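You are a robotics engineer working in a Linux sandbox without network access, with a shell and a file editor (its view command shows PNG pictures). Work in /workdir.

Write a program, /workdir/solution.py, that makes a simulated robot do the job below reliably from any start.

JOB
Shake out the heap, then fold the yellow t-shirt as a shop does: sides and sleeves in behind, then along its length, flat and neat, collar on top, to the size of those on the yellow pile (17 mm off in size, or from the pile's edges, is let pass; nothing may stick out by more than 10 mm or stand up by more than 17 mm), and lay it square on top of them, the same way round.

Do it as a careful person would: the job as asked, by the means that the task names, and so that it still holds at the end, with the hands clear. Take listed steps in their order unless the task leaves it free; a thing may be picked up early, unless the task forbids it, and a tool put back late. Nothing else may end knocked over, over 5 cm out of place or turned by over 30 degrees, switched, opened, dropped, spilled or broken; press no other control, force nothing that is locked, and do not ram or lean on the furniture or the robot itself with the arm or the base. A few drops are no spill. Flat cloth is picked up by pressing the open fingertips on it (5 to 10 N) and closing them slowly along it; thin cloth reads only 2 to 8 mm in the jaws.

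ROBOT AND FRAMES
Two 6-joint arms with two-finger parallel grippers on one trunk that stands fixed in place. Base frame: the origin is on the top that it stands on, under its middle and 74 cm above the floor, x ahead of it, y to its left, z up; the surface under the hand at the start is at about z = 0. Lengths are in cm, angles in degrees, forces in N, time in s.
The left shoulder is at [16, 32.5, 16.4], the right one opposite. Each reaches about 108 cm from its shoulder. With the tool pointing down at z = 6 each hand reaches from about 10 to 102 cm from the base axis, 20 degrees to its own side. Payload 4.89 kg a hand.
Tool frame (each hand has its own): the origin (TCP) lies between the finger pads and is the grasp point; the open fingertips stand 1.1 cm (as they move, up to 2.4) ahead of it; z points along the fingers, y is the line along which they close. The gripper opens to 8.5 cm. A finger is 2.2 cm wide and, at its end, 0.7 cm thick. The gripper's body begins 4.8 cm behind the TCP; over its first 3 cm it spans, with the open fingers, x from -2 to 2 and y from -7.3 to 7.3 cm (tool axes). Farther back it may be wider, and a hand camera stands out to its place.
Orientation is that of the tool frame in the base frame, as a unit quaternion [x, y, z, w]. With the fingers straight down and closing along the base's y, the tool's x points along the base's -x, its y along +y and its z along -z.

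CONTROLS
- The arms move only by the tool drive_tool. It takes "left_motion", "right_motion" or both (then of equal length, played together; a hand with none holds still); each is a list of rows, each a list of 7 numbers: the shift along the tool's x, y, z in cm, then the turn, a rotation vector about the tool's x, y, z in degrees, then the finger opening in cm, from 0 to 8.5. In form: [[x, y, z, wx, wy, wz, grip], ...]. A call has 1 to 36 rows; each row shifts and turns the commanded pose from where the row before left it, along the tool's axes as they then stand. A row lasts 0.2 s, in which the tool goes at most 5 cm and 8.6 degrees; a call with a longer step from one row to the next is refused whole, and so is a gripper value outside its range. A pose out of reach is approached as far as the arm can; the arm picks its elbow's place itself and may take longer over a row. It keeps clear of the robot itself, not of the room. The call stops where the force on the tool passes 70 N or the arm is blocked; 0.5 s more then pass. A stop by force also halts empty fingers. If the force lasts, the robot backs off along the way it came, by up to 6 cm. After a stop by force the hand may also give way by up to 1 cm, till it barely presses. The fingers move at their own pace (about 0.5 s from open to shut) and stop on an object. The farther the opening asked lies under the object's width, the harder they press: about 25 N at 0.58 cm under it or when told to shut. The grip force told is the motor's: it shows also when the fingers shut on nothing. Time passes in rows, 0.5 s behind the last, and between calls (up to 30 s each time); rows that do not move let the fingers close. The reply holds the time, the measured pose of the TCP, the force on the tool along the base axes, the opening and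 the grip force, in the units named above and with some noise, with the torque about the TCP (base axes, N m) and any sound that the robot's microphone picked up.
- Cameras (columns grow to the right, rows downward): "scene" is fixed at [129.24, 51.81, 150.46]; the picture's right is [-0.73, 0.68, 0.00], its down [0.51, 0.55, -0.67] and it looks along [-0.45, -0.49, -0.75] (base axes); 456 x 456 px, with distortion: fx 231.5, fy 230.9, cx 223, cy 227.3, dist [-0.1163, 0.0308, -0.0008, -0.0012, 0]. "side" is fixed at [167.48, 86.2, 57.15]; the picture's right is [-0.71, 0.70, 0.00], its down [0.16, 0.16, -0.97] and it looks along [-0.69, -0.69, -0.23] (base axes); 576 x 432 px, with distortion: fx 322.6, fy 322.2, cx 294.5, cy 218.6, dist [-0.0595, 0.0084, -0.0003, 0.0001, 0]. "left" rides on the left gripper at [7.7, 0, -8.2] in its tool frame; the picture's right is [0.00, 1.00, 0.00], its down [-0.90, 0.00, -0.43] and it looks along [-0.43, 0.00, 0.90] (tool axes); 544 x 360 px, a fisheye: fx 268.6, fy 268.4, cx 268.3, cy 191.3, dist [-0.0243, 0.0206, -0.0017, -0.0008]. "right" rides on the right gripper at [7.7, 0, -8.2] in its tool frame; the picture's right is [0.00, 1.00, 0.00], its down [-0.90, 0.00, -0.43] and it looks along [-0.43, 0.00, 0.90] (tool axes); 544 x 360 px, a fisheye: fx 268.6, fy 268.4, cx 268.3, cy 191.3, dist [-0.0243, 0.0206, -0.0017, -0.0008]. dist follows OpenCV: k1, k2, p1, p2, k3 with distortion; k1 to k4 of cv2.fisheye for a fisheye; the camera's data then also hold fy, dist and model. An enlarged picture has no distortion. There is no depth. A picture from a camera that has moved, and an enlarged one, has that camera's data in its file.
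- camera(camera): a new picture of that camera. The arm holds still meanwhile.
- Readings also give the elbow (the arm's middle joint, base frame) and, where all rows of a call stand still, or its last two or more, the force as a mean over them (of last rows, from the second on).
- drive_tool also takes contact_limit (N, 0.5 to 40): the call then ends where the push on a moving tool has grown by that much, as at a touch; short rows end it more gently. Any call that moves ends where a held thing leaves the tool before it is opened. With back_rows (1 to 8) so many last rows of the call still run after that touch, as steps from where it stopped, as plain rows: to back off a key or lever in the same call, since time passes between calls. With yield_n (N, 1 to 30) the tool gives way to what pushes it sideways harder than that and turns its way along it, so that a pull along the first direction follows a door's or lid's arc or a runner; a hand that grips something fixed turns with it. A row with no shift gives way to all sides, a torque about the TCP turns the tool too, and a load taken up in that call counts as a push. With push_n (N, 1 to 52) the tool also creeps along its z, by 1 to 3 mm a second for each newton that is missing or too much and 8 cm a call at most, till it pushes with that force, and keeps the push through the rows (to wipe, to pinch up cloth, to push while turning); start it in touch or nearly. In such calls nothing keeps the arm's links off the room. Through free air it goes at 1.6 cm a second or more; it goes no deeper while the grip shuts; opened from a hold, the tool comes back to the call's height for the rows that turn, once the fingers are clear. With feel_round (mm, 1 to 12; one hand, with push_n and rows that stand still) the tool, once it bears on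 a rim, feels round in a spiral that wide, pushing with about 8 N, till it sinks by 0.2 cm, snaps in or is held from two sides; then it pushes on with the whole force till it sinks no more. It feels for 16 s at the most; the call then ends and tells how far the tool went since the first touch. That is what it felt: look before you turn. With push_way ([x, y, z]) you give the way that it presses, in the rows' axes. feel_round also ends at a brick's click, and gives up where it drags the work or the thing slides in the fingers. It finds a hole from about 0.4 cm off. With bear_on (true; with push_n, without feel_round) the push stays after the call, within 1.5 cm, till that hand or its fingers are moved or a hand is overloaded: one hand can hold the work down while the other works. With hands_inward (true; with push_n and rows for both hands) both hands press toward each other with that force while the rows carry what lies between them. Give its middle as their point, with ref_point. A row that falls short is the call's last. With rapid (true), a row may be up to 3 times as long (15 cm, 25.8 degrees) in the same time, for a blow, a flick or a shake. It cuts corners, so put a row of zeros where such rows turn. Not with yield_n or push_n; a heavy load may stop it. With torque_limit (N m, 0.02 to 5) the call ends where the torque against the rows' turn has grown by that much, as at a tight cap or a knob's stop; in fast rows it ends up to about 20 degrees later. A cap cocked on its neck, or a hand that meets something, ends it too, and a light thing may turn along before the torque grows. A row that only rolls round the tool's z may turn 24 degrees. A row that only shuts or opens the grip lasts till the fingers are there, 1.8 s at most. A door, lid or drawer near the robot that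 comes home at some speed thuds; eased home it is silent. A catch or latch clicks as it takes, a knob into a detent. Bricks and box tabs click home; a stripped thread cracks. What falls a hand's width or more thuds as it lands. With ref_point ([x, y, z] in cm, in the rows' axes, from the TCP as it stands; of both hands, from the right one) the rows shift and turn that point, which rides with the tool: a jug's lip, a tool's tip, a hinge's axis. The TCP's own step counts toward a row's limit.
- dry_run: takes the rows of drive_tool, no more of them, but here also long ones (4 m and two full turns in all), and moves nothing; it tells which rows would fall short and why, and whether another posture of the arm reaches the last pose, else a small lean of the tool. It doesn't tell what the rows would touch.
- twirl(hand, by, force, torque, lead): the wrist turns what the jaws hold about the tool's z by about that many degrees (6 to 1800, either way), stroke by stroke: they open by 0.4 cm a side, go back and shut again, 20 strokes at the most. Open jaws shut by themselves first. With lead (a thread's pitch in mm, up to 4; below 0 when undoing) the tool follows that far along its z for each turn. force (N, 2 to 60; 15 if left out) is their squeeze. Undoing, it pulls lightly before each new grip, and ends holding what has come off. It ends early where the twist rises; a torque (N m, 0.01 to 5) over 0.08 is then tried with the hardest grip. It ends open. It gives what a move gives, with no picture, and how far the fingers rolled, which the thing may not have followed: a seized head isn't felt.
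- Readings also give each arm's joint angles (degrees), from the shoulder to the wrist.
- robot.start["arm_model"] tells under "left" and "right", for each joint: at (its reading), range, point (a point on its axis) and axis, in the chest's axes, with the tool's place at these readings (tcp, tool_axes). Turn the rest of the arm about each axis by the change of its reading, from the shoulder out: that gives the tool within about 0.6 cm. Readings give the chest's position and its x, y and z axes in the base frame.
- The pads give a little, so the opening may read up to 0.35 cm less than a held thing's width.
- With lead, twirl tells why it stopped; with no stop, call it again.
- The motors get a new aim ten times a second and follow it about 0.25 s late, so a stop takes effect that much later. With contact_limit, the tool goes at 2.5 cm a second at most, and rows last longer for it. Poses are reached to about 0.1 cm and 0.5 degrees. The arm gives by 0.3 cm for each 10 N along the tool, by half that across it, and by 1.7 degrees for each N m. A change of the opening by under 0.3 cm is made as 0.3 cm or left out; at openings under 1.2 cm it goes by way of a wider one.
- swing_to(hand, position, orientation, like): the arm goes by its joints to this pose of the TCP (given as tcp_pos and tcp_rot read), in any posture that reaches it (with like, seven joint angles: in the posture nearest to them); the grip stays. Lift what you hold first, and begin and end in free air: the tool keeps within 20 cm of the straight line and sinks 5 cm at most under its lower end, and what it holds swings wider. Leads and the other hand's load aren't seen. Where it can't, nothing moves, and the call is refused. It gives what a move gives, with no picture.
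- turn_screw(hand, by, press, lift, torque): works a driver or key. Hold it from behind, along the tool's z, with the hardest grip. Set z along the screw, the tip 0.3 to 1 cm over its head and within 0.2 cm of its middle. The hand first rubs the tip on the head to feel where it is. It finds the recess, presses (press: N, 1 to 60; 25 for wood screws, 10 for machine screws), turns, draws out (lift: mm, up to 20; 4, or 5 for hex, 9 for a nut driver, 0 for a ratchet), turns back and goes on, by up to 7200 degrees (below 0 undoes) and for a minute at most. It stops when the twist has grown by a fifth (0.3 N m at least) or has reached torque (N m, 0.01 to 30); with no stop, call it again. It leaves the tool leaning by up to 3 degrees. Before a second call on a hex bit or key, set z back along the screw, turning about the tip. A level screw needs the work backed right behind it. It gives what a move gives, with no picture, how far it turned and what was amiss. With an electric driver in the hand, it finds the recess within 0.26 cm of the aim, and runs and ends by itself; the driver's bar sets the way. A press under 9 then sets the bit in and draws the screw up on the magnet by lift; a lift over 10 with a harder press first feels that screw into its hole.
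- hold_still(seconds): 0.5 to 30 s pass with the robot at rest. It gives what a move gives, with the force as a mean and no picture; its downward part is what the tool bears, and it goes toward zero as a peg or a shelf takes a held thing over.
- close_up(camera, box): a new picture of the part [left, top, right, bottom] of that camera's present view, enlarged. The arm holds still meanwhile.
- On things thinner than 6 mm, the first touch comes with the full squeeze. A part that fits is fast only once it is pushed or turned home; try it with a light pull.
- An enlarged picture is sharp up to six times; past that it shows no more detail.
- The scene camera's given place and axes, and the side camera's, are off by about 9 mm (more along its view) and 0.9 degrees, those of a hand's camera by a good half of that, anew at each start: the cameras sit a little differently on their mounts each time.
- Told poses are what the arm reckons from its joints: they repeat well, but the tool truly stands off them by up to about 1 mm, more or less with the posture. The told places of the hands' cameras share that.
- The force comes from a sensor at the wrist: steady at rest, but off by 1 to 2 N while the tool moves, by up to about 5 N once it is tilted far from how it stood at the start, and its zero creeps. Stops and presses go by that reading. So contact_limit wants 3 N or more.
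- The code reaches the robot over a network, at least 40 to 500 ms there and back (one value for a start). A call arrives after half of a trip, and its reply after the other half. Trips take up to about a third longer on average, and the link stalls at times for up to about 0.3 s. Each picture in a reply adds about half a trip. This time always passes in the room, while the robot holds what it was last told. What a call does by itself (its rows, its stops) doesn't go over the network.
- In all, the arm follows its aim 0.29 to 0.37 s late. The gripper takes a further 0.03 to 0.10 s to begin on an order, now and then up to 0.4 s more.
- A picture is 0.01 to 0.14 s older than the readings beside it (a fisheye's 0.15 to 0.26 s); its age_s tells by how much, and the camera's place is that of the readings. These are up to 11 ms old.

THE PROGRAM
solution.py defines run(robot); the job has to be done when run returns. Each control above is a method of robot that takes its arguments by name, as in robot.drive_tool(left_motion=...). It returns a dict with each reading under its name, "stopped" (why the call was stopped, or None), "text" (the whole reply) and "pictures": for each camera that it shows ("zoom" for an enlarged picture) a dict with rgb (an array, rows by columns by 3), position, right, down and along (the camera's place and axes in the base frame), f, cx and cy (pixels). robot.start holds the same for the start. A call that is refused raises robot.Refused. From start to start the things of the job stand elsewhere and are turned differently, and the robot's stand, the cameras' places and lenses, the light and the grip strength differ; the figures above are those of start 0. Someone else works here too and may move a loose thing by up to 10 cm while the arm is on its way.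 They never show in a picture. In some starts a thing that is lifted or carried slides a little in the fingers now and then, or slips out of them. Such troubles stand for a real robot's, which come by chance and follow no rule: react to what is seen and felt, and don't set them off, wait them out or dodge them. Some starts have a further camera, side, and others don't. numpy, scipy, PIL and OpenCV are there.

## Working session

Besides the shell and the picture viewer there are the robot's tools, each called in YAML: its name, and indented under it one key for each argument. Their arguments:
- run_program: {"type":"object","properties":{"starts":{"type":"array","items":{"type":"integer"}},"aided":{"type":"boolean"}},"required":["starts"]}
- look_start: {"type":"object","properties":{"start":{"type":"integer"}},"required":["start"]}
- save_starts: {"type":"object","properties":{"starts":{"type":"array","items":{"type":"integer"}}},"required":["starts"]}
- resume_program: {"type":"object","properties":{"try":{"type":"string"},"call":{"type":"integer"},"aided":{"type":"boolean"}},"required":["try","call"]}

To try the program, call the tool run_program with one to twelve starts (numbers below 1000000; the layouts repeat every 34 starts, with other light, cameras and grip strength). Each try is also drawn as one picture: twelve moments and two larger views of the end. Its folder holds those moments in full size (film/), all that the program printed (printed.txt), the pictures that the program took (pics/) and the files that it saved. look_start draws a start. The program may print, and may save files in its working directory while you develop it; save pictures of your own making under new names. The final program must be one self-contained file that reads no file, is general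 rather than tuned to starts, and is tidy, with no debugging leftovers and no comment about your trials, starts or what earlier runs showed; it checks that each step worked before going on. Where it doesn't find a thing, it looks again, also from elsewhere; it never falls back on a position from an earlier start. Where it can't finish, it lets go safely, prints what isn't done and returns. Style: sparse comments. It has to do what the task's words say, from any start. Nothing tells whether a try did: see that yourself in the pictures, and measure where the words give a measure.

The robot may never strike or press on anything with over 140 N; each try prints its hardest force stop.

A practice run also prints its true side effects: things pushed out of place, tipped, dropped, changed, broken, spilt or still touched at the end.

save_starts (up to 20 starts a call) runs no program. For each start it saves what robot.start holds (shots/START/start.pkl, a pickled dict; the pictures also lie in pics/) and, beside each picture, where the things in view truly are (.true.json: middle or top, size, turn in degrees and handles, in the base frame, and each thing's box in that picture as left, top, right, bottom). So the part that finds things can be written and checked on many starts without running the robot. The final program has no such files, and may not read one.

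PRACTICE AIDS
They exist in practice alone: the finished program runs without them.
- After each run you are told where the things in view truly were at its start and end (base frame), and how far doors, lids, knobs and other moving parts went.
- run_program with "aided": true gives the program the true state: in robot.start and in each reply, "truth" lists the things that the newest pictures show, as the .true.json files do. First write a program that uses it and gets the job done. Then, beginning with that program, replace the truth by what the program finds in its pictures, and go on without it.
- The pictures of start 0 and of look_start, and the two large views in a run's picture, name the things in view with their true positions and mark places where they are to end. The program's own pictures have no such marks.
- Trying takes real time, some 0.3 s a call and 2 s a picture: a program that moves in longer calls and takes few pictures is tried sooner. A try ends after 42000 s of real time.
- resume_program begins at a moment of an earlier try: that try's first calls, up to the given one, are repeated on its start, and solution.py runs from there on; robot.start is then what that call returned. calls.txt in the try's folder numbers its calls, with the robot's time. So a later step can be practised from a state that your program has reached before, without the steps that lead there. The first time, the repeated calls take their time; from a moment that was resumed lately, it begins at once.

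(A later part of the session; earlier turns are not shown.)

```bash
cd /workdir && cat tools/sim.py tools/seq.py tools/lib.py tools/scn.py /tmp/p4.py; ls runs | tail -30; ls exp
```

```text
"""kinematic fake with a crude renderer"""
import pickle,sys,os,json,glob,time,traceback
G={}; exec(compile(open('/workdir/solution.py').read(),'/workdir/solution.py','exec'),G); globals().update({k:v for k,v in G.items() if not k.startswith('__')})
G['keep']=lambda *a:None
VERB=os.environ.get('V','1')
G['log']=lambda *a:print(*a) if VERB!='0' else None
G['say']=(lambda *a:None) if VERB!='2' else G['say']
ld=lambda f:pickle.load(open(f,'rb'))
TB=ld('/tmp/TB.pkl');TH=ld('/tmp/TH.pkl')
rng=np.random.default_rng(1)
NO=cv2.GaussianBlur(rng.normal(0,1,(1024,1024)).astype('f4'),(0,0),1.5); NO/=NO.std()
BIG=cv2.GaussianBlur(rng.normal(0,1,(1024,1024)).astype('f4'),(0,0),9); BIG/=BIG.std()
def tex(T,xy,cell=0.12): return cv2.remap(T,((xy/cell)%1023).astype('f4'),None,cv2.INTER_LINEAR)
def truth(s):
    T={}
    for f in glob.glob(f'/workdir/shots/{s}/pics/*.true.json'):
        for t in json.load(open(f))['things']:
            if t['name']=='yellow t-shirt': T['shirt']=t
            if t['name']=='folded yellow t-shirt' and t['centre'][2]>3: T['pile']=t
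    return T
SURVEYS=[0,1,2,9,12,15,17,18,20,27,28,32]
UG=Grid((20,0),40,0.1)
class Fake:
    Refused=RuntimeError
    def __init__(s,i):
        s.start=ld(f'/workdir/shots/{i}/start.pkl'); s.cur=dict(s.start); T=truth(i); s.arms={h:Arm(s.start,h) for h in HANDS}
        c=np.array(T['shirt']['centre'][:2]); k=min(SURVEYS,key=lambda k:dist(truth(k)['shirt']['centre'][:2],c))
        s.table=MAP.fill(TB[k]); s.others=np.any([s.table&False]+list(TH[k][1]),0)
        s.pile=Frame(np.array(T['pile']['centre'][:2]),T['pile']['yaw']+270)
        oc=np.array(T['shirt']['own_corners'])[2:,:2]; m=oc.mean(0); s.frame=Frame(m,bearing(oc[0]-oc[1])); d=dist(*oc)/2+1
        s.poly=np.array([(d,0),(4,7),(-4,7),(-d,0),(-4,-7),(4,-7)]); s.kind='heap'; s.face=(-1)**i; s.print=None
        s.P={h:np.array(s.start[h+'_tcp_pos'],float) for h in HANDS}; s.R={h:Rotation.from_quat(s.start[h+'_tcp_rot']).as_matrix() for h in HANDS}
        s.g={h:8.5 for h in HANDS}; s.held={h:False for h in HANDS}; s.trail=[]; s.awake=0; s.minroom=99
    def tips(s): return np.array([s.P[h]+2.4*s.R[h][:,2] for h in HANDS])
    def drive_tool(s,**kw):
        s.cur=dict(s.cur,stopped=None); n=max(len(kw.get(h+'_motion',[])) for h in HANDS); assert 0<n<=36
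        for k in range(n):
            was=any(s.held.values())
            for h in HANDS:
                if h+'_motion' not in kw: continue
                r=kw[h+'_motion'][k]; m=3 if kw.get('rapid') else 1
                assert np.linalg.norm(r[:3])<=5*m and np.linalg.norm(r[3:6])<=8.6*m and 0<=r[6]<=8.5,r
                s.P[h]=s.P[h]+s.R[h]@np.array(r[:3]); s.R[h]=s.R[h]@Rotation.from_rotvec(r[3:6],degrees=True).as_matrix()
                if r[6]==0 and s.g[h]>0: s.held[h]=s.tips()[HANDS.index(h),2]<2; s.pinched=s.tips()[:,:2]; s.trail=[]
                if r[6]>0: s.held[h]=False
                s.g[h]=r[6]
            sol=[s.arms[h].solve(s.P[h],s.R[h]) for h in HANDS]; s.minroom=min(s.minroom,sol[0][2],sol[1][2],arms_gap(sol[0][1],sol[1][1]))
            if was: s.trail.append(s.tips()[:,:2]); s.awake+=.2
            if was and not any(s.held.values()): s.released()
            if kw.get('contact_limit')==4:
                span={'heap':43,'rect':30.5,'flat':30.5}.get(s.kind,30); t=s.tips(); over=dist(*t)-span
                if over>0:
                    for h,sg in zip(HANDS,(-1,1)): s.P[h]=s.P[h]+sg*over/2*unit(t[0]-t[1])
                    s.cur['stopped']='touch'; break
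        for h in HANDS:
            R=s.R[h]; low=s.P[h][2]+2.38*R[2,2]-1.1*abs(R[2,0]); F=max(0,0.3-low)*33; j=s.arms[h].solve(s.P[h],R)[0]
            s.cur.update({h+'_tcp_pos':np.round(s.P[h]+[0,0,.03*F],2).tolist(),h+'_tcp_rot':list(Rotation.from_matrix(R).as_quat()),h+'_width':0.3 if s.held[h] else s.g[h],h+'_joint angles':[j[0],j[1],0,*j[2:]],h+'_wrist_force':[0,0,round(F,1)]})
        s.cur['clock']+=n*.2+.7
        return s.cur
    def released(s):
        L,R=s.trail[-1]; mid=(L+R)/2; way=unit(perp(L-R)); way*=np.sign(way@(mid-np.mean(s.trail[-6],0)))
        if s.kind=='heap':
            s.frame=Frame(mid+10*way,bearing(-way)); s.kind='rect'; H=[(9.5,0),(9.5,22.5),(12,21),(17,16),(41.5,16)]
            s.poly=np.array(H+[(u,-v) for u,v in H[::-1]]); s.print=(9.5,14,-s.face)
        elif s.kind in('rect','flat') and (s.frame.uv(s.pinched)[:,0]>30).all():
            sg=np.sign(s.frame.uv(s.pinched[0])[1]); s.frame=Frame(mid-39.2*way,bearing(way)); s.face*=sg*np.sign(s.frame.uv(L)[1])
            s.poly=OUTLINE.copy(); s.kind='flat'; s.print=(9,15,1) if s.face<0 else None
        elif s.kind in('flat','fold1'):
            a,b=s.frame.uv(s.pinched),s.frame.uv(s.trail[-1]); sg=np.sign(a[0,1]); cr=(sg*(a[:,1]+b[:,1])/2-1.25+.55).mean()
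            m=UG.fill(s.poly)&(sg*UG.points()[...,1]<cr); s.poly=UG.outline(m)[::3]; s.kind={'flat':'fold1','fold1':'fold2'}[s.kind]
        elif s.kind=='fold2': s.kind='done'; s.poly=s.poly*0; print('   placed at',s.pile.uv(s.trail[-1]).round(1).tolist())
        else: print('   ?? unexpected release',s.kind)
        print('   FAKE ->',s.kind,s.frame.origin.round(1),round(s.frame.angle,1),'face',s.face)
    def hold_still(s,seconds): s.cur=dict(s.cur); s.cur['clock']+=seconds; return s.cur
    def render(s,pic,shape):
        v=View(dict(pic,rgb=np.zeros((*shape,3),'u1'))); rays=v.rays(np.stack(np.meshgrid(np.arange(shape[1]),np.arange(shape[0])),-1))
        hit=lambda z:(v.place+rays*((z-v.place[2])/np.minimum(rays[...,2:],-1e-3)))[...,:2]
        xy=hit(0); im=np.array([90,80,70.])*(1+.1*tex(BIG,hit(-74),.5))[...,None]
        on=MAP.sample(s.table,xy)>.5; im[on]=(np.array([170,155,135.])*(1+.02*tex(NO,xy)+.035*tex(BIG,xy,.2))[...,None])[on]
        on=MAP.sample(s.others,xy)>.5; im[on]=(np.array([150,160,170.])*(1+.3*np.sign(tex(NO,xy,.5)))[...,None])[on]
        def cloth(uv,on,pr):
            im[on]=(np.array([200,160,65.])*(1+.05*tex(NO,uv))[...,None])[on]
            if pr:
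                p=on&(uv[...,0]>pr[0])&(uv[...,0]<pr[1])&(abs(uv[...,1])<6); chk=(1+.4*np.sign(np.sin(uv[...,0]*4)*np.sin(uv[...,1]*4)))[...,None]
                im[p]=(np.array([110,110,125.])*chk)[p]; p&=abs(uv[...,1]-2.2*pr[2])<1.2; im[p]=(np.array([170,90,70.])*chk)[p]
        if s.kind!='done':
            uv=s.frame.uv(hit(.4)); cloth(uv,UG.sample(UG.fill(s.poly),uv)>.5,s.print)
        if s.kind=='heap':
            for z in (2,4,6,8): uv=s.frame.uv(hit(z)); cloth(uv+z*7,np.linalg.norm(uv,axis=-1)<7.5-.6*z,None)
        for z in (1,2,3,4,5): uv=s.pile.uv(hit(z)); cloth(uv,(abs(uv)<[11.45,9.45]).all(-1),(1,8,1) if z==5 else None)
        return dict(pic,rgb=np.clip(im,0,255).astype('u1'))
    def pic(s,h):
        R=s.R[h]; return dict(s.start['pictures'][h],position=s.P[h]+R@[7.7,0,-8.2],right=R[:,1],down=R@[-.902,0,-.431],along=R@[-.431,0,.902])
    def camera(s,camera): return {'pictures':{camera:s.render(s.pic(camera),(360,544))}}
    def close_up(s,camera,box):
        p=s.pic(camera); v=View(p); q=v.rays([box[:2],box[2:],(box[0],box[3]),(box[2],box[1])])@v.axes.T; q=q[:,:2]/q[:,2:]; lo,hi=q.min(0),q.max(0); f=540/(hi-lo).max()
        p=dict(p,f=f,fy=f,cx=-lo[0]*f,cy=-lo[1]*f,model=None); return {'pictures':{'zoom':s.render(p,tuple(((hi-lo)*f).astype(int)[::-1]))}}
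if __name__=='__main__':
    os.makedirs('/tmp/fk',exist_ok=True); os.chdir('/tmp/fk')
    for i in sys.argv[1:]:
        print('== start',i); t=time.time(); f=Fake(int(i))
        try: G['run'](f)
        except Exception: traceback.print_exc()
        print('== end',i,f.kind,'clock %.0f awake %.0f minroom %.1f cpu %.0f'%(f.cur['clock'],f.awake,f.minroom,time.time()-t),flush=True)
"""seq.py RUN starts... : top views of each look"""
exec(open('/workdir/tools/lib.py').read())
run=sys.argv[1]; tags=os.environ.get('TAGS','shirt,final').split(','); px=int(os.environ.get('PX',250)); rows=[]
for s in sys.argv[2:]:
    F=[f for f in sorted(glob.glob(f'runs/{run}_start{s}/k*.pkl')) if f.split('_')[-1][:-4] in tags]; tiles=[]; last=None
    for f in F:
        d=ld(f); n=int(os.path.basename(f)[1:4]); tag=f.split('_')[-1][:-4]
        if last==(n-1,tag) and not os.environ.get('ALL'): last=None; continue
        last=(n,tag); v=mkview(d,d['errors']); z=7 if tag=='final' else 5 if tag=='pile' else .5; half=18 if z>1 else 31
        r=v.rays(np.array(v.rgb.shape[1::-1])/2); c=v.place+r*(z-v.place[2])/r[2]
        im,seen=v.flat(Grid(c,half,2*half/px),z); im[~seen]//=2
        tiles.append(label(im,f'{s} k{n}'))
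    rows.append(tiles[int(os.environ.get('SKIP',0)):])
n=min(max(map(len,rows)),int(os.environ.get('COLS',8))); T=[]
for r in rows: T+=r+[np.zeros((px,px,3),'u1')]*(-len(r)%n)
grid(T,n)
import glob,pickle,re,sys,os,json,time
for _f in sorted(glob.glob('/workdir/src/[a-y]_*.py')): exec(compile(open(_f).read(),_f,'exec'))
def ld(f): return pickle.load(open(f,'rb'))
def log(*a): print(*a)
def keep(*a): pass
np.set_printoptions(linewidth=200,suppress=True,precision=2)
def grid(tiles,cols,path='/workdir/view/g.png'):
    h=max(t.shape[0] for t in tiles);w=max(t.shape[1] for t in tiles);out=[]
    for t in tiles:
        if t.ndim==2: t=np.dstack([t]*3)
        o=np.zeros((h,w,3),'u1');o[:t.shape[0],:t.shape[1]]=t;out.append(o)
    while len(out)%cols: out.append(np.zeros((h,w,3),'u1'))
    cv2.imwrite(path,np.vstack([np.hstack(out[i:i+cols]) for i in range(0,len(out),cols)])[...,::-1])
def label(t,s,y=14,c=(255,0,0)):
    t=np.ascontiguousarray(t); cv2.putText(t,str(s),(3,y),0,0.5,c,1,cv2.LINE_AA); return t
class Stub:
    def __init__(s,state): s.state=state; s.arms=ARMS
ARMS=[Arm(ld('/workdir/shots/2/start.pkl'),h) for h in HANDS]
def mkview(d,errors=None):
    i=HANDS.index(d['cam']); v=View(d['pic'],i); v.hide(*blockers(ARMS,d['state'],i))
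    if errors is not None: v.remount(errors[i])
    return v
SURVEYS=[0,1,2,9,12,15,17,18,20,27,28,32]
def survey(s): 
    D=[dict(ld(f),cam='left' if 'left' in f else 'right') for f in sorted(glob.glob(f'/workdir/runs/006_start{s}/k*t[0-3].pkl'))]
    return [mkview(d) for d in D],{t['name']+str(t['centre'][2]>3 and 'folded' in t['name']):t for d in D for t in d['truth']}
if os.path.exists('/workdir/view/g.png'): os.remove('/workdir/view/g.png')
def draw(S,V,z=0.3,half=32,px=320):
    g=Grid(S.centre,half,2*half/px); im=V.flat(g,z)[0].copy()
    for P,c in((S.printed[::5],(0,0,255)),(S.red,(255,0,0))):
        for p in P: im[tuple(np.clip(g.cells(p).astype(int),0,px-1)[::-1])]=c
    cv2.polylines(im,[g.cells(S.rim).round().astype('i4')],True,(0,130,0)); return g,im
exec(open('/workdir/tools/lib.py').read())
TB=ld('/tmp/TB.pkl');TH=ld('/tmp/TH.pkl')
def truth(s):
    T={}
    for f in glob.glob(f'/workdir/shots/{s}/pics/*.true.json'):
        for t in json.load(open(f))['things']:
            if t['name']=='yellow t-shirt': T['shirt']=t
            if t['name']=='folded yellow t-shirt' and t['centre'][2]>3: T['pile']=t
    return T
def scene_of(s):
    T=truth(s); st=ld(f'/workdir/shots/{s}/start.pkl')
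    class R: start=st
    rig=Rig(R); c=np.array(T['shirt']['centre'][:2])
    k=min(SURVEYS,key=lambda k:dist(truth(k)['shirt']['centre'][:2],c))
    sc=Scene(rig,MAP.fill(TB[k]),TH[k][1]); p=T['pile']
    sc.set_pile(Box(np.array(p['centre'][:2]),heading(p['yaw']+90),22.9,18.9,5.0))
    return rig,sc,T
def show(pl,rig):
    if pl.states is None: return 'none'
    L=pl.states[...,4:6]; n=np.linalg.norm(L,axis=-1)
    return 'cost %.1f tw %s pinch %s max %s end %s room %.1f'%(pl.cost,pl.twists,L[1].round().tolist(),n.max(0).round(),L[-4].round().tolist(),rig.room(densify(pl.states)).min())
def parts(arm,st):
    rot=rotations(st); j,l,r=arm.solve(st[:3],rot)
    own=segment_gaps(l[:3],l[5:])-LINK_RADII[:3,None]-LINK_RADII[5:]
    hand=segment_gaps(l[4:5],l[8:])-LINK_RADII[4]-LINK_RADII[8:]
    mast=segment_gaps(MAST,l[2:])-MAST_RADII[:,None]-LINK_RADII[2:]
    a=np.unravel_index(own.argmin(),own.shape); m=np.unravel_index(mast.argmin(),mast.shape)
    return 'r%.1f j%s own%d-%d %.1f hand %.1f mast%d-%d %.1f'%(r,j.round().astype(int),a[0],a[1]+5,own.min(),hand.min(),m[0],m[1]+2,mast.min()),l
def explain(rig,pl):
    for st,g in zip(pl.states,pl.stages):
        a,b=parts(rig.arms[0],st[0]),parts(rig.arms[1],st[1]); G=segment_gaps(a[1],b[1])-LINK_RADII[:,None]-LINK_RADII
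        print(g,st[0,:6].round().astype(int),a[0],'|',st[1,:6].round().astype(int),b[0],'| gap %.1f'%G.min(),[int(x) for x in np.unravel_index(G.argmin(),G.shape)])
exec(open('/workdir/tools/scn.py').read())
T=[]
def views(run,s,k): 
    D=[ld(glob.glob(f'runs/{run}_start{s}/k{n:03d}*')[0]) for n in (k,k+1)]; return [mkview(d,d['errors']) for d in D],D[0]
def table(s):
    for l in open(f'runs/012_start{s}/log.txt'):
        if l.startswith('table'): return MAP.depth(MAP.fill(np.array(eval(l[l.index('[['):]))))
for s,k in ((14,13),(9,13),(1,13),(7,15),(10,23),(6,21)):
    V,d=views('012',s,k); tb=table(s); P=truth(s)['pile']; pile=Box(np.array(P['centre'][:2]),heading(P['yaw']+90),22.9,18.9,5)
    if k<20:
        c=[x for x in d['truth'] if x['name']=='yellow t-shirt'][0]['centre'][:2]; z=.5; sh=np.zeros_like(tb)
        for v in V: v.cover(np.array([at(q,h) for q in pile.corners(1.2) for h in (0,5)]))
    else: c=pile.centre; z=3.5; sh=np.linalg.norm(MAP.points()[...,:2]-c,axis=-1)>19
    for v in V:
        S=Shape([v],c,z,tb,sh); g,im=draw(S,v,z,28,330); T.append(label(im,f'{s} {k}'))
grid(T,6)
006_start27
006_start28
006_start32
006_start9
007_start11
007_start14
007_start16
007_start17
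007_start19
007_start2
007_start21
007_start25
007_start29
007_start9
008_start2
009_start2
010_start2
011_start2
012_start0
012_start1
012_start10
012_start11
012_start14
012_start2
012_start3
012_start4
012_start6
012_start7
012_start8
012_start9
cam2.py
e1.py
e2.py
e3.py
e4.py
e5.py
f1.py
f2.py
f3.py
fl.py
```

```bash
cd /workdir && cat runs/012_start9/log.txt | cut -c1-260; ls runs/012_start9
```

```text
    1 survey [[36.9, -10.5, 0.1], [44.1, -9.6, 0.1], [49.7, -19.9, 0.1], [39.3, -2.4, 0.1]] [53.2, -12.3, 0.5] 0.2 11.1 real=11
    2 survey [[36.9, -10.5, 0.1], [44.1, -9.6, 0.1], [49.7, -19.9, 0.1], [39.3, -2.4, 0.1]] [53.2, -12.3, 0.5] 0.2 11.1 real=15
    3 survey [[36.9, -10.5, 0.1], [44.1, -9.6, 0.1], [49.7, -19.9, 0.1], [39.3, -2.4, 0.1]] [53.2, -12.3, 0.5] 0.2 11.1 real=29
    4 survey [[36.9, -10.5, 0.1], [44.1, -9.6, 0.1], [49.7, -19.9, 0.1], [39.3, -2.4, 0.1]] [53.2, -12.3, 0.5] 0.2 11.1 real=34
    5 survey [[36.9, -10.5, 0.1], [44.1, -9.6, 0.1], [49.7, -19.9, 0.1], [39.3, -2.4, 0.1]] [53.2, -12.3, 0.5] 0.2 11.1 real=47
    6 survey [[36.9, -10.5, 0.1], [44.1, -9.6, 0.1], [49.7, -19.9, 0.1], [39.3, -2.4, 0.1]] [53.2, -12.3, 0.5] 0.2 11.1 real=51
    7 survey [[36.9, -10.5, 0.1], [44.1, -9.6, 0.1], [49.7, -19.9, 0.1], [39.3, -2.4, 0.1]] [53.2, -12.3, 0.5] 0.2 11.1 real=65
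    8 survey [[36.9, -10.5, 0.1], [44.1, -9.6, 0.1], [49.7, -19.9, 0.1], [39.3, -2.4, 0.1]] [53.2, -12.3, 0.5] 0.2 11.1 real=69
calibration 3184 2230 82 0.0008 [ 0.63  0.25  0.12 -0.12  0.25 -0.34 -0.12 -0.37  0.03  0.21  0.4  -0.  ]
table 198.25447884798052 [[-6.0, -71.0], [74.0, -71.0], [74.0, 48.0], [-6.0, 48.0]]
yellow [([42.4, -45.8], np.float64(417.0)), ([45.0, -10.4], np.float64(289.75))] others [([61.0, 32.0], np.float64(433.75))]
    9 pile [[36.9, -10.5, 0.1], [44.1, -9.6, 0.1], [49.7, -19.9, 0.1], [39.3, -2.4, 0.1]] [53.2, -12.3, 0.5] 0.2 11.1 real=119
    10 pile [[36.9, -10.5, 0.1], [44.1, -9.6, 0.1], [49.7, -19.9, 0.1], [39.3, -2.4, 0.1]] [53.2, -12.3, 0.5] 0.2 11.1 real=133
as_pile 4.336378790438175 0.13346288073807955 0.9367783237042792 (22.43543243408203, 18.602060317993164) 4312 0.0
pile [ 42.36 -45.21] 32.8 22.377750649327428 18.253572922144624 4.336378790438175 -1.9948946391202682
layout {1: np.float64(1.4811562875345246), -1: np.float64(52.84599345051238)} {1: [([56.0, -4.0], -30, np.float64(2.2)), ([54.0, 14.0], 60, np.float64(3.8)), ([59.0, -12.0], -30, np.float64(3.9)), ([50.0, -23.0], -75, np.float64(4.3)), ([53.0, -7.0], -15, np.f
    11 shirt [[36.9, -10.5, 0.1], [44.1, -9.6, 0.1], [49.7, -19.9, 0.1], [39.3, -2.4, 0.1]] [53.2, -12.3, 0.5] 0.2 11.1 real=359
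    12 shirt [[36.9, -10.5, 0.1], [44.1, -9.6, 0.1], [49.7, -19.9, 0.1], [39.3, -2.4, 0.1]] [53.2, -12.3, 0.5] 0.2 11.1 real=368
shape [ 44.9 -10.5] area 292 cut 0.0 red 0
hem [74.  8.] 220.6 miss 1.38 top 25.7 reach 7.0 -17.3 armpits [0. 0.] face 1 0.0
plan tips 3.8 (0, 0) lay [45. 20.] 60 1 pinch [[[38.4, -1.6, 2.4, -58.8, -5.2, 8.6, 0.0], [49.8, -20.4, 2.4, 121.2, 5.2, -8.6, 0.0]]]
press [0.1 3.5] t=79.3 real=456 l:[38.33, -1.58, 2.76] F[0.1, 0.1, 0.3] w3.05 r:[49.79, -20.32, 2.84] F[0.1, 0.1, 3.4] w2.91 
press [2.8 5.5] t=80.5 real=497 l:[38.38, -1.57, 2.55] F[0.3, 0.0, 3.0] w3.05 r:[49.81, -20.31, 2.81] F[-0.7, 0.1, 5.4] w2.91 
press [4.5 5.1] t=81.7 real=536 l:[38.38, -1.58, 2.54] F[-0.2, 0.2, 4.7] w3.05 r:[49.81, -20.31, 2.81] F[-0.8, 0.2, 5.0] w2.91 
pinched t=85.3 real=686 l:[38.43, -1.59, 2.59] F[1.8, -0.6, 7.0] w0.25 r:[49.88, -20.3, 2.82] F[1.3, 0.9, 8.2] w0.25 
moved t=89.1 real=858 l:[13.71, -14.55, 46.19] F[0.4, 0.1, -0.4] w0.25 r:[31.08, -24.25, 46.49] F[1.6, -0.3, -0.3] w0.25 
stretched t=96.0 real=1087 l:[2.14, -7.77, 46.46] F[2.2, -0.7, -0.5] w0.25 r:[43.03, -31.21, 46.43] F[-1.4, 1.0, 0.2] w0.2 stopped in row 4 (right hand): the force on the tool changed by as much as was asked; the commanded pose now lies on the row's line, as f
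gap 45.8
moved t=97.2 real=1116 l:[2.52, -7.92, 46.43] F[1.9, -0.6, -0.8] w0.25 r:[42.59, -30.97, 46.48] F[-0.2, 1.1, 0.4] w0.2 
shaken t=99.7 real=1180 l:[2.56, -7.87, 46.39] F[1.6, -0.6, -0.2] w0.25 r:[42.5, -31.03, 46.41] F[-0.3, 0.1, 0.4] w0.2 
moved t=105.9 real=1350 l:[25.84, 31.83, 3.5] F[1.2, -0.9, 0.0] w0.25 r:[65.43, 8.93, 3.48] F[-0.7, -0.5, 0.6] w0.2 
released t=109.1 real=1452 l:[27.2, 33.88, 9.24] F[0.2, 0.3, -0.2] w3.0 r:[66.85, 11.06, 9.46] F[0.6, -0.4, 0.0] w3.05 
    13 shirt [[16.3, 7.1, 0.2], [44.0, -7.1, 1.2], [61.4, 10.6, 0.1], [25.1, 29.9, 1.0]] [39.5, 13.7, 0.2] 0.65 3.4 real=1466
    14 shirt [[16.3, 7.1, 0.2], [44.0, -7.1, 1.2], [61.4, 10.6, 0.1], [25.1, 29.9, 1.0]] [39.5, 13.7, 0.2] 0.65 3.4 real=1477
shape [37.3 12.5] area 954 cut 0.0 red 387
hem [48.7 36.6] 243.2 miss 0.14 top 12.8 reach 24.2 -20.4 armpits [19.5 20. ] face -1 -7.957226062015668
plan hem 2.8 (0, 0) lay [56. -4.] -30 1 pinch [[[18.7, 8.0, 2.4, -27.1, -8.9, 4.6, 0.0], [43.7, -4.8, 2.4, 152.9, 8.9, -4.6, 0.0]]]
press [0.1 0.2] t=125.2 real=1516 l:[18.66, 8.0, 2.72] F[0.8, -0.4, 0.8] w3.53 r:[43.64, -4.8, 2.75] F[0.3, 0.0, 1.1] w3.47 
press [9. 7.] t=126.4 real=1542 l:[18.66, 7.97, 2.62] F[-0.6, 0.8, 9.7] w3.56 r:[43.65, -4.75, 2.67] F[-1.4, -0.3, 7.9] w3.47 
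pinched t=129.5 real=1616 l:[18.69, 8.0, 2.76] F[1.0, -0.3, 3.0] w0.31 r:[43.67, -4.71, 2.74] F[1.0, 0.5, 7.2] w0.31 
moved t=134.1 real=1723 l:[23.26, 29.89, 45.98] F[0.4, 0.3, -0.4] w0.31 r:[10.18, 7.09, 46.43] F[-0.2, -0.2, -1.0] w0.31 
stretched t=136.3 real=1769 l:[24.35, 31.7, 46.07] F[-0.7, -1.9, -0.1] w0.31 r:[9.11, 5.22, 46.41] F[1.0, 2.1, -0.5] w0.31 stopped in row 1 (right hand): the force on the tool changed by as much as was asked; the commanded pose now lies on the row's line, as f
gap 28.8
moved t=142.6 real=1896 l:[63.94, 7.93, 3.51] F[-0.5, -0.4, 0.4] w0.31 r:[49.08, -17.36, 3.57] F[0.0, 0.8, -0.2] w0.31 
released t=145.0 real=1946 l:[66.11, 7.03, 9.36] F[0.2, 0.4, -0.1] w2.97 r:[51.15, -18.58, 9.41] F[-0.2, -1.2, -0.1] w3.05 
    15 shirt [[65.1, 10.0, 1.7], [51.7, -18.1, 2.8], [19.2, -10.4, 0.5], [41.1, 28.6, 1.3]] [22.3, 13.3, 0.2] 0.92 2.8 real=1965
    16 shirt [[65.1, 10.0, 1.7], [51.7, -18.1, 2.8], [19.2, -10.4, 0.5], [41.1, 28.6, 1.3]] [22.3, 13.3, 0.2] 0.92 2.8 real=1975
shape [40.8  3.9] area 1373 cut 0.0 red 0
hem [22.5 13.5] 332.7 miss 0.28 top -0.8 reach 22.9 -23.9 armpits [17.9 17.3] face 1 0.0
side 1 frame [22.4 13.5] 332.9 edge [ 8.5 14.2 17.7 20.2 22.7 22.6 21.5 20.4 19.8 15.7 15.7 15.7 15.7 15.5
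 15.4 15.3 15.2 15.1 15.6 16.3] [np.True_, np.True_]
fold [[11.3, 21.5], [39.7, 14.5]] 0.6 [[[42.2, 27.6, 2.5, -27.1, -13.3, 6.8, 0.0], [64.4, 8.3, 2.4, 152.9, 8.9, -4.6, 0.0]]] [[30.6, 4.5, 3.6, -27.1, -22.6, -22.1, 0.0], [59.0, -2.2, 3.6, 152.9, -4.8, -31.3, 0.0]]
press [0.6 2.9] t=161.0 real=2020 l:[42.2, 27.58, 2.82] F[0.6, -0.4, 0.9] w2.49 r:[64.39, 8.28, 2.85] F[-0.3, -0.5, 3.1] w2.55 
press [2.1 2.1] t=162.6 real=2081 l:[42.22, 27.58, 2.79] F[0.2, -0.2, 2.4] w2.49 r:[64.4, 8.27, 2.87] F[-0.4, -0.2, 2.3] w2.55 stopped in row 1 (left hand): the force on the tool changed by as much as was asked; the commanded pose now lies on the row's line, a
press [5.2 5. ] t=163.8 real=2128 l:[42.22, 27.58, 2.77] F[-0.1, -0.1, 5.5] w2.49 r:[64.4, 8.38, 2.82] F[-0.5, -1.1, 5.2] w2.55 
pinched t=172.7 real=2488 l:[42.25, 27.53, 2.82] F[0.6, -0.2, 2.7] w0.31 r:[64.37, 8.36, 2.88] F[0.3, -0.4, 4.5] w0.56 
moved t=176.1 real=2633 l:[30.68, 4.41, 3.43] F[0.6, 0.2, 0.5] w0.31 r:[58.91, -2.18, 3.55] F[0.5, -0.1, -0.5] w0.31 
released t=179.2 real=2723 l:[29.41, 2.14, 9.64] F[1.0, 0.2, -0.3] w2.52 r:[57.8, -4.61, 9.44] F[0.2, -0.1, -1.4] w2.52 
    17 shirt [[59.6, -0.2, 2.6], [53.4, -17.8, 2.1], [19.3, -10.5, 0.6], [29.4, 5.6, 2.4]] [22.5, 13.3, 0.2] 0.73 2.6 real=2738
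    18 shirt [[59.6, -0.2, 2.6], [53.4, -17.8, 2.1], [19.3, -10.5, 0.6], [29.4, 5.6, 2.4]] [22.5, 13.3, 0.2] 0.73 2.6 real=2749
shape [39.6  0.4] area 1074 cut 0.0 red 0
refit [np.float32(0.49), np.float32(1.05)]
side 1 frame [24.1 13.4] 333.1 edge [8.5 8.5 9.3 8.8 8.7 8.7 8.7 8.7 8.6 8.7 8.6 8.5 8.4 8.1 8.  8.2 8.2 7.8
 7.5 7.2] [np.False_, np.False_]
side -1 frame [24.1 13.5] 330.9 edge [13.1 16.8 19.8 23.8 23.8 22.2 20.8 19.7 15.3 15.2 15.1 15.  14.9 14.8
 14.7 14.6 14.5 14.4 14.4 14.1] [np.True_, np.True_]
fold [[9.2, -22.4], [39.7, -13.3]] 0.4 [[[21.3, -10.5, 2.4, -29.1, -8.7, 4.9, 0.0], [52.4, -17.4, 2.4, 150.9, 8.7, -4.9, 0.0]]] [[34.7, 13.5, 3.6, -29.1, 5.9, 31.1, 0.0], [56.9, -9.3, 3.6, 150.9, 23.3, 21.3, 0.0]]
press [0.9 4.2] t=194.2 real=2803 l:[21.3, -10.52, 2.81] F[0.6, 0.2, 1.2] w2.49 r:[52.39, -17.43, 2.78] F[0.2, 0.4, 4.9] w2.49 
press [6.7 4. ] t=195.4 real=2842 l:[21.3, -10.53, 2.74] F[0.0, 1.6, 7.0] w2.49 r:[52.39, -17.43, 2.78] F[0.3, 0.4, 4.7] w2.49 
press [6.5 6.2] t=196.7 real=2879 l:[21.3, -10.53, 2.74] F[-0.2, 1.6, 6.8] w2.49 r:[52.41, -17.43, 2.77] F[-0.6, 0.2, 6.9] w2.49 
pinched t=200.0 real=3001 l:[21.4, -10.64, 2.76] F[0.6, -1.0, 6.8] w0.17 r:[52.42, -17.38, 2.81] F[-0.6, 0.1, 6.0] w0.2 
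moved t=203.4 real=3118 l:[34.78, 13.61, 3.47] F[0.1, 0.0, 0.7] w0.17 r:[56.83, -9.31, 3.54] F[1.0, -0.2, 1.5] w0.2 
released t=206.2 real=3206 l:[36.09, 15.81, 9.52] F[0.1, 0.0, 0.0] w2.52 r:[58.28, -6.85, 9.45] F[-0.2, -0.2, 1.9] w2.49 
    19 shirt [[59.2, -0.7, 2.8], [57.8, -10.2, 1.2], [34.5, 11.1, 3.0], [29.2, 5.4, 2.0]] [22.6, 12.9, 0.2] 0.52 3.7 real=3222
    20 shirt [[59.2, -0.7, 2.8], [57.8, -10.2, 1.2], [34.5, 11.1, 3.0], [29.2, 5.4, 2.0]] [22.6, 12.9, 0.2] 0.52 3.7 real=3242
shape [42.3  3.3] area 760 cut 0.0 red 0
refit [np.float32(0.17), np.float32(1.12)]
side -1 frame [24.1 12.5] 332.1 edge [7.8 8.  8.1 8.2 8.3 8.2 8.2 8.3 8.4 8.4 8.5 8.6 8.6 8.8 8.9 9.  9.1 9.1
 9.1 9.1] [np.False_, np.False_]
strip [24.6 13.5] 330.3 [17.3 18.  17.8 17.9 17.9 17.9 18.  18.1 18.2 18.2 18.1 18.  18.  18.1
 18.3 18.3 18.  17.7 17.2]
    21 pile [[59.2, -0.7, 2.8], [57.8, -10.2, 1.2], [34.5, 11.1, 3.0], [29.2, 5.4, 2.0]] [22.6, 12.9, 0.2] 0.52 3.7 real=3260
    22 pile [[59.2, -0.7, 2.8], [57.8, -10.2, 1.2], [34.5, 11.1, 3.0], [29.2, 5.4, 2.0]] [22.6, 12.9, 0.2] 0.52 3.7 real=3272
as_pile 4.062593746930361 0.09298179019242525 0.9393057478091476 (22.548770904541016, 18.698604583740234) 4360 0.0
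pile [ 42.25 -45.2 ] 32.9 22.518090611631767 18.299784804730926 4.062593746930361 -2.362590451900438
stack 43.4 [[2.6, 6.7], [2.6, -7.1]] 1.9 [[[28.6, 19.0, 2.8, -119.7, 5.0, 8.7, 0.0], [21.7, 7.0, 2.8, 60.3, -5.0, -8.7, 0.0]]] [[46.5, -34.2, 7.9, -57.1, 21.2, 31.6, 0.0], [53.9, -45.7, 7.9, 122.9, 34.8, 10.6, 0.0]]
press [0.5 0.8] t=232.2 real=3365 l:[28.62, 18.87, 3.15] F[-0.1, 0.3, 0.6] w3.47 r:[21.7, 6.97, 3.17] F[-0.2, -0.8, 1.0] w3.56 
press [3.1 1.9] t=233.4 real=3427 l:[28.63, 18.87, 2.93] F[0.0, 0.1, 3.2] w3.47 r:[21.71, 6.98, 2.91] F[0.0, -0.4, 2.1] w3.56 
press [5.  4.4] t=234.6 real=3472 l:[28.65, 18.87, 2.88] F[-0.6, 0.0, 5.1] w3.47 r:[21.71, 6.97, 2.83] F[-0.7, -0.6, 4.6] w3.56 
pinched t=237.6 real=3613 l:[28.68, 18.87, 2.95] F[0.9, 0.3, 8.9] w0.17 r:[21.73, 7.06, 2.92] F[-0.7, 0.5, 4.6] w0.31 
moved t=244.8 real=3871 l:[44.03, -34.56, 49.66] F[0.4, -0.4, 0.0] w0.17 r:[51.72, -47.2, 49.87] F[-0.1, 0.3, 0.1] w0.31 
moved t=252.3 real=4182 l:[46.58, -34.34, 7.92] F[-0.3, -0.1, 0.2] w0.17 r:[53.96, -45.62, 8.04] F[-2.2, -1.5, 10.7] w0.36 
released t=256.0 real=4354 l:[49.0, -32.53, 13.27] F[-0.1, 0.5, 0.1] w1.65 r:[56.47, -44.09, 13.44] F[0.5, 0.0, 1.3] w1.6 
    23 final [[44.2, -35.6, 5.1], [53.3, -41.4, 5.7], [41.2, -48.5, 5.6], [31.5, -38.2, 0.1]] [51.0, -41.5, 8.5] 0.27 9.9 real=4368
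    24 final [[44.2, -35.6, 5.1], [53.3, -41.4, 5.7], [41.2, -48.5, 5.6], [31.5, -38.2, 0.1]] [51.0, -41.5, 8.5] 0.27 9.9 real=4377
    25 final [[44.2, -35.6, 5.1], [53.3, -41.4, 5.7], [41.2, -48.5, 5.6], [31.5, -38.2, 0.1]] [51.0, -41.5, 8.5] 0.27 9.9 real=4387
calls.txt
film
film.png
k001_survey.pkl
k002_survey.pkl
k003_survey.pkl
k004_survey.pkl
k005_survey.pkl
k006_survey.pkl
k007_survey.pkl
k008_survey.pkl
k009_pile.pkl
k010_pile.pkl
k011_shirt.pkl
k012_shirt.pkl
k013_shirt.pkl
k014_shirt.pkl
k015_shirt.pkl
k016_shirt.pkl
k017_shirt.pkl
k018_shirt.pkl
k019_shirt.pkl
k020_shirt.pkl
k021_pile.pkl
k022_pile.pkl
k023_final.pkl
k024_final.pkl
k025_final.pkl
k026_pilebox.pkl
log.txt
pics
printed.txt
solution.py
```

```bash
cd /workdir && TAGS=shirt,final PX=260 COLS=7 python3 tools/seq.py 012 9 10 7 6 3 && cp view/g.png view/g1.png; ls runs/012_start9/film; cat exp/f3.py; cat exp/f2.py | head -80
```

```text
00_0s.png
01_12s.png
02_58s.png
03_89s.png
04_106s.png
05_121s.png
06_136s.png
07_157s.png
08_183s.png
09_220s.png
10_245s.png
11_265s.png
def side_fold(rig,pts,o,a,sign,f,w,roll_end,tag,zend,gap):
    n=perp(a)*sign
    axis=a*np.sign((pts[0]-pts[1])@a)
    pinch2(rig,pair([at(p,0) for p in pts],axis,w,splay=10),w)
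    snap(rig,'left',tag+'pl'); snap(rig,'right',tag+'pr')
    d=np.array([(p-o)@n-f-w/2 for p in pts]); base=np.array([p-n*((p-o)@n-f) for p in pts])
    keys=[]
    for t in (25,50,75,100,125,150,180):
        c,s=math.cos(math.radians(t)),math.sin(math.radians(t))
        P=[at(base[i]+n*(d[i]*c+0.3*t/180),0.5+0.9*d[i]*s+(zend-0.5)*t/180) for i in (0,1)]
        keys.append(near_yaw(pair(P,axis,0,splay=10,roll=-n*roll_end*t/180),rig.state))
    log('room',rig.room(np.array(keys)).round(1))
    rig.follow(keys,step=3.5); say(rig,'over'); snap(rig,'left',tag+'l'); snap(rig,'right',tag+'r')
    e=keys[-1].copy(); e[:,6]=gap; e[:,2]+=0.1
    e2=e.copy(); e2[:,:2]-=n*0.1
    e3=e.copy(); e3[:,:2]-=n*3.5
    e4=e3.copy(); e4[:,:2]-=n*1; e4[:,2]+=4
    rig.follow([e,e2,e3,e4],step=[3,3,1.2,4.6]); say(rig,'released')
def sides(rig):
    o=np.array([19.15,-3.05]); a=heading(-2)
    S=lambda u,v:o+a*u+perp(a)*v
    side_fold(rig,[np.array([30.6,19.2]),np.array([58.7,10.9])],o,a,1,9.0,2.5,35,'L',1.2,1.4)
    side_fold(rig,[np.array([59.0,-19.9]),np.array([28.7,-26.6])],o,a,-1,9.0,2.5,55,'R',1.6,1.4)
    stereo(rig,'fold2',S(20,0),26,44)
    snap(rig,'side','fold2s',at(S(20,0),3),24)
def zfold(rig):
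    o=np.array([19.0,-3.0]); a=heading(-2.2); n=perp(a)
    S=lambda u,v:o+a*u+n*v
    w=3.5; V=(7.7,-7.7)
    pinch2(rig,pair([at(S(2.6,v),0) for v in V],n,w),w,z0=0.4)
    snap(rig,'left','pl'); snap(rig,'right','pr')
    K=lambda u,z,roll=0:near_yaw(pair([at(S(u,v),z) for v in V],n,0,roll=a*roll),rig.state)
    rig.follow([K(5,5),K(14,19),K(24,32),K(32,41)],step=4); say(rig,'lifted'); snap(rig,'side','hang',at(S(32,0),21),25); snap(rig,'left','hangl')
    # hem to touch at u=32; fold at u=14; collar to end at u=37
    rig.follow([K(32,38.5),K(27,35),K(21,29),K(15,21.5)],step=3); say(rig,'hem down'); snap(rig,'side','hemdown',at(S(24,0),10),22)
    rig.follow([K(20,19,5),K(26,14.5,15),K(31,8.5,25),K(34.5,1.8,35)],step=3); say(rig,'over'); snap(rig,'side','over',at(S(26,0),3),18)
    e=rig.state.copy(); e[:,6]=1.6; e[:,2]+=0.1
    e2=e.copy(); e2[:,:2]+=a*0.1
    e3=e.copy(); e3[:,:2]+=a*3.5
    e4=e3.copy(); e4[:,:2]+=a*1; e4[:,2]+=4
    rig.follow([e,e2,e3,e4],step=[3,3,1.2,4.6]); say(rig,'released')
    stereo(rig,'final',S(26,0),18); snap(rig,'side','finals',at(S(26,0),2),16)
def run(robot):
    rig=begin(robot)
    if robot.start['clock']<100: sides(rig)
    else: zfold(rig)
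def run(robot):
    rig=begin(robot)
    o=np.array([19.0,-3.0]); a=heading(-2.2); n=perp(a)
    S=lambda u,v:o+a*u+n*v
    w=4.0; f=22.9
    pinch(rig,pair([at(S(40.7,7.6),0),at(S(40.7,-7.6),0)],n,w),w,z0=0.6)
    d=40.7-w/2-f; keys=[]
    for t in (20,40,60,80,100,120,140,160,180):
        c,s=math.cos(math.radians(t)),math.sin(math.radians(t))
        keys.append(near_yaw(pair([at(S(f+d*c+1.5*t/180,v),0.8+0.85*d*s+2.2*t/180) for v in (7.8,-7.8)],n,0,roll=-a*18*t/180),rig.state))
    log('room',rig.room(np.array(keys)).round(1))
    rig.follow(keys[:5],step=3); say(rig,'half'); snap(rig,'side','hemmid',at(S(22,0),6),22)
    rig.follow(keys[5:],step=3); say(rig,'over')
    release(rig,-a*3)
    look(rig,'fold3',S(12,0),20); snap(rig,'side','fold3s',at(S(12,0),3),18)
    w=5.0
    pinch(rig,pair([at(S(f-1.5,7.4),0),at(S(f-1.5,-7.4),0)],n,w),w,z0=1.5)
    keys=[near_yaw(pair([at(S(u,v),z) for v in (7.5,-7.5)],n,0),rig.state) for u,z in ((f-2,6),(f-7,16),(f-12,24),(f-12,30))]
    rig.follow(keys,step=3.5); say(rig,'lifted'); snap(rig,'side','hang3',at(S(f-12,0),18),18)
    c=np.array([42.,-5.]); b=heading(0); m=perp(b)
    def K(d,z,roll): return near_yaw(pair([at(c+b*(11.45-d)+m*v,z) for v in (7.5,-7.5)],m,0,roll=-b*roll),rig.state)
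    keys=[K(-1,25,0),K(6,20,5),K(12,15,10),K(17,9,15),K(21.5,2.0,20)]
    log('room',rig.room(densify(np.array([rig.state]+keys))).round(1))
    rig.follow(keys[:1],step=4); say(rig,'over pile');  snap(rig,'side','hang4',at(c+b*11,15),18)
    rig.follow(keys[1:],step=3); say(rig,'laid'); snap(rig,'side','laid',at(c,4),18)
    release(rig,-b*3,grip=4,rise=6)
    look(rig,'final',c,20); snap(rig,'side','finals',at(c,2),16)
```

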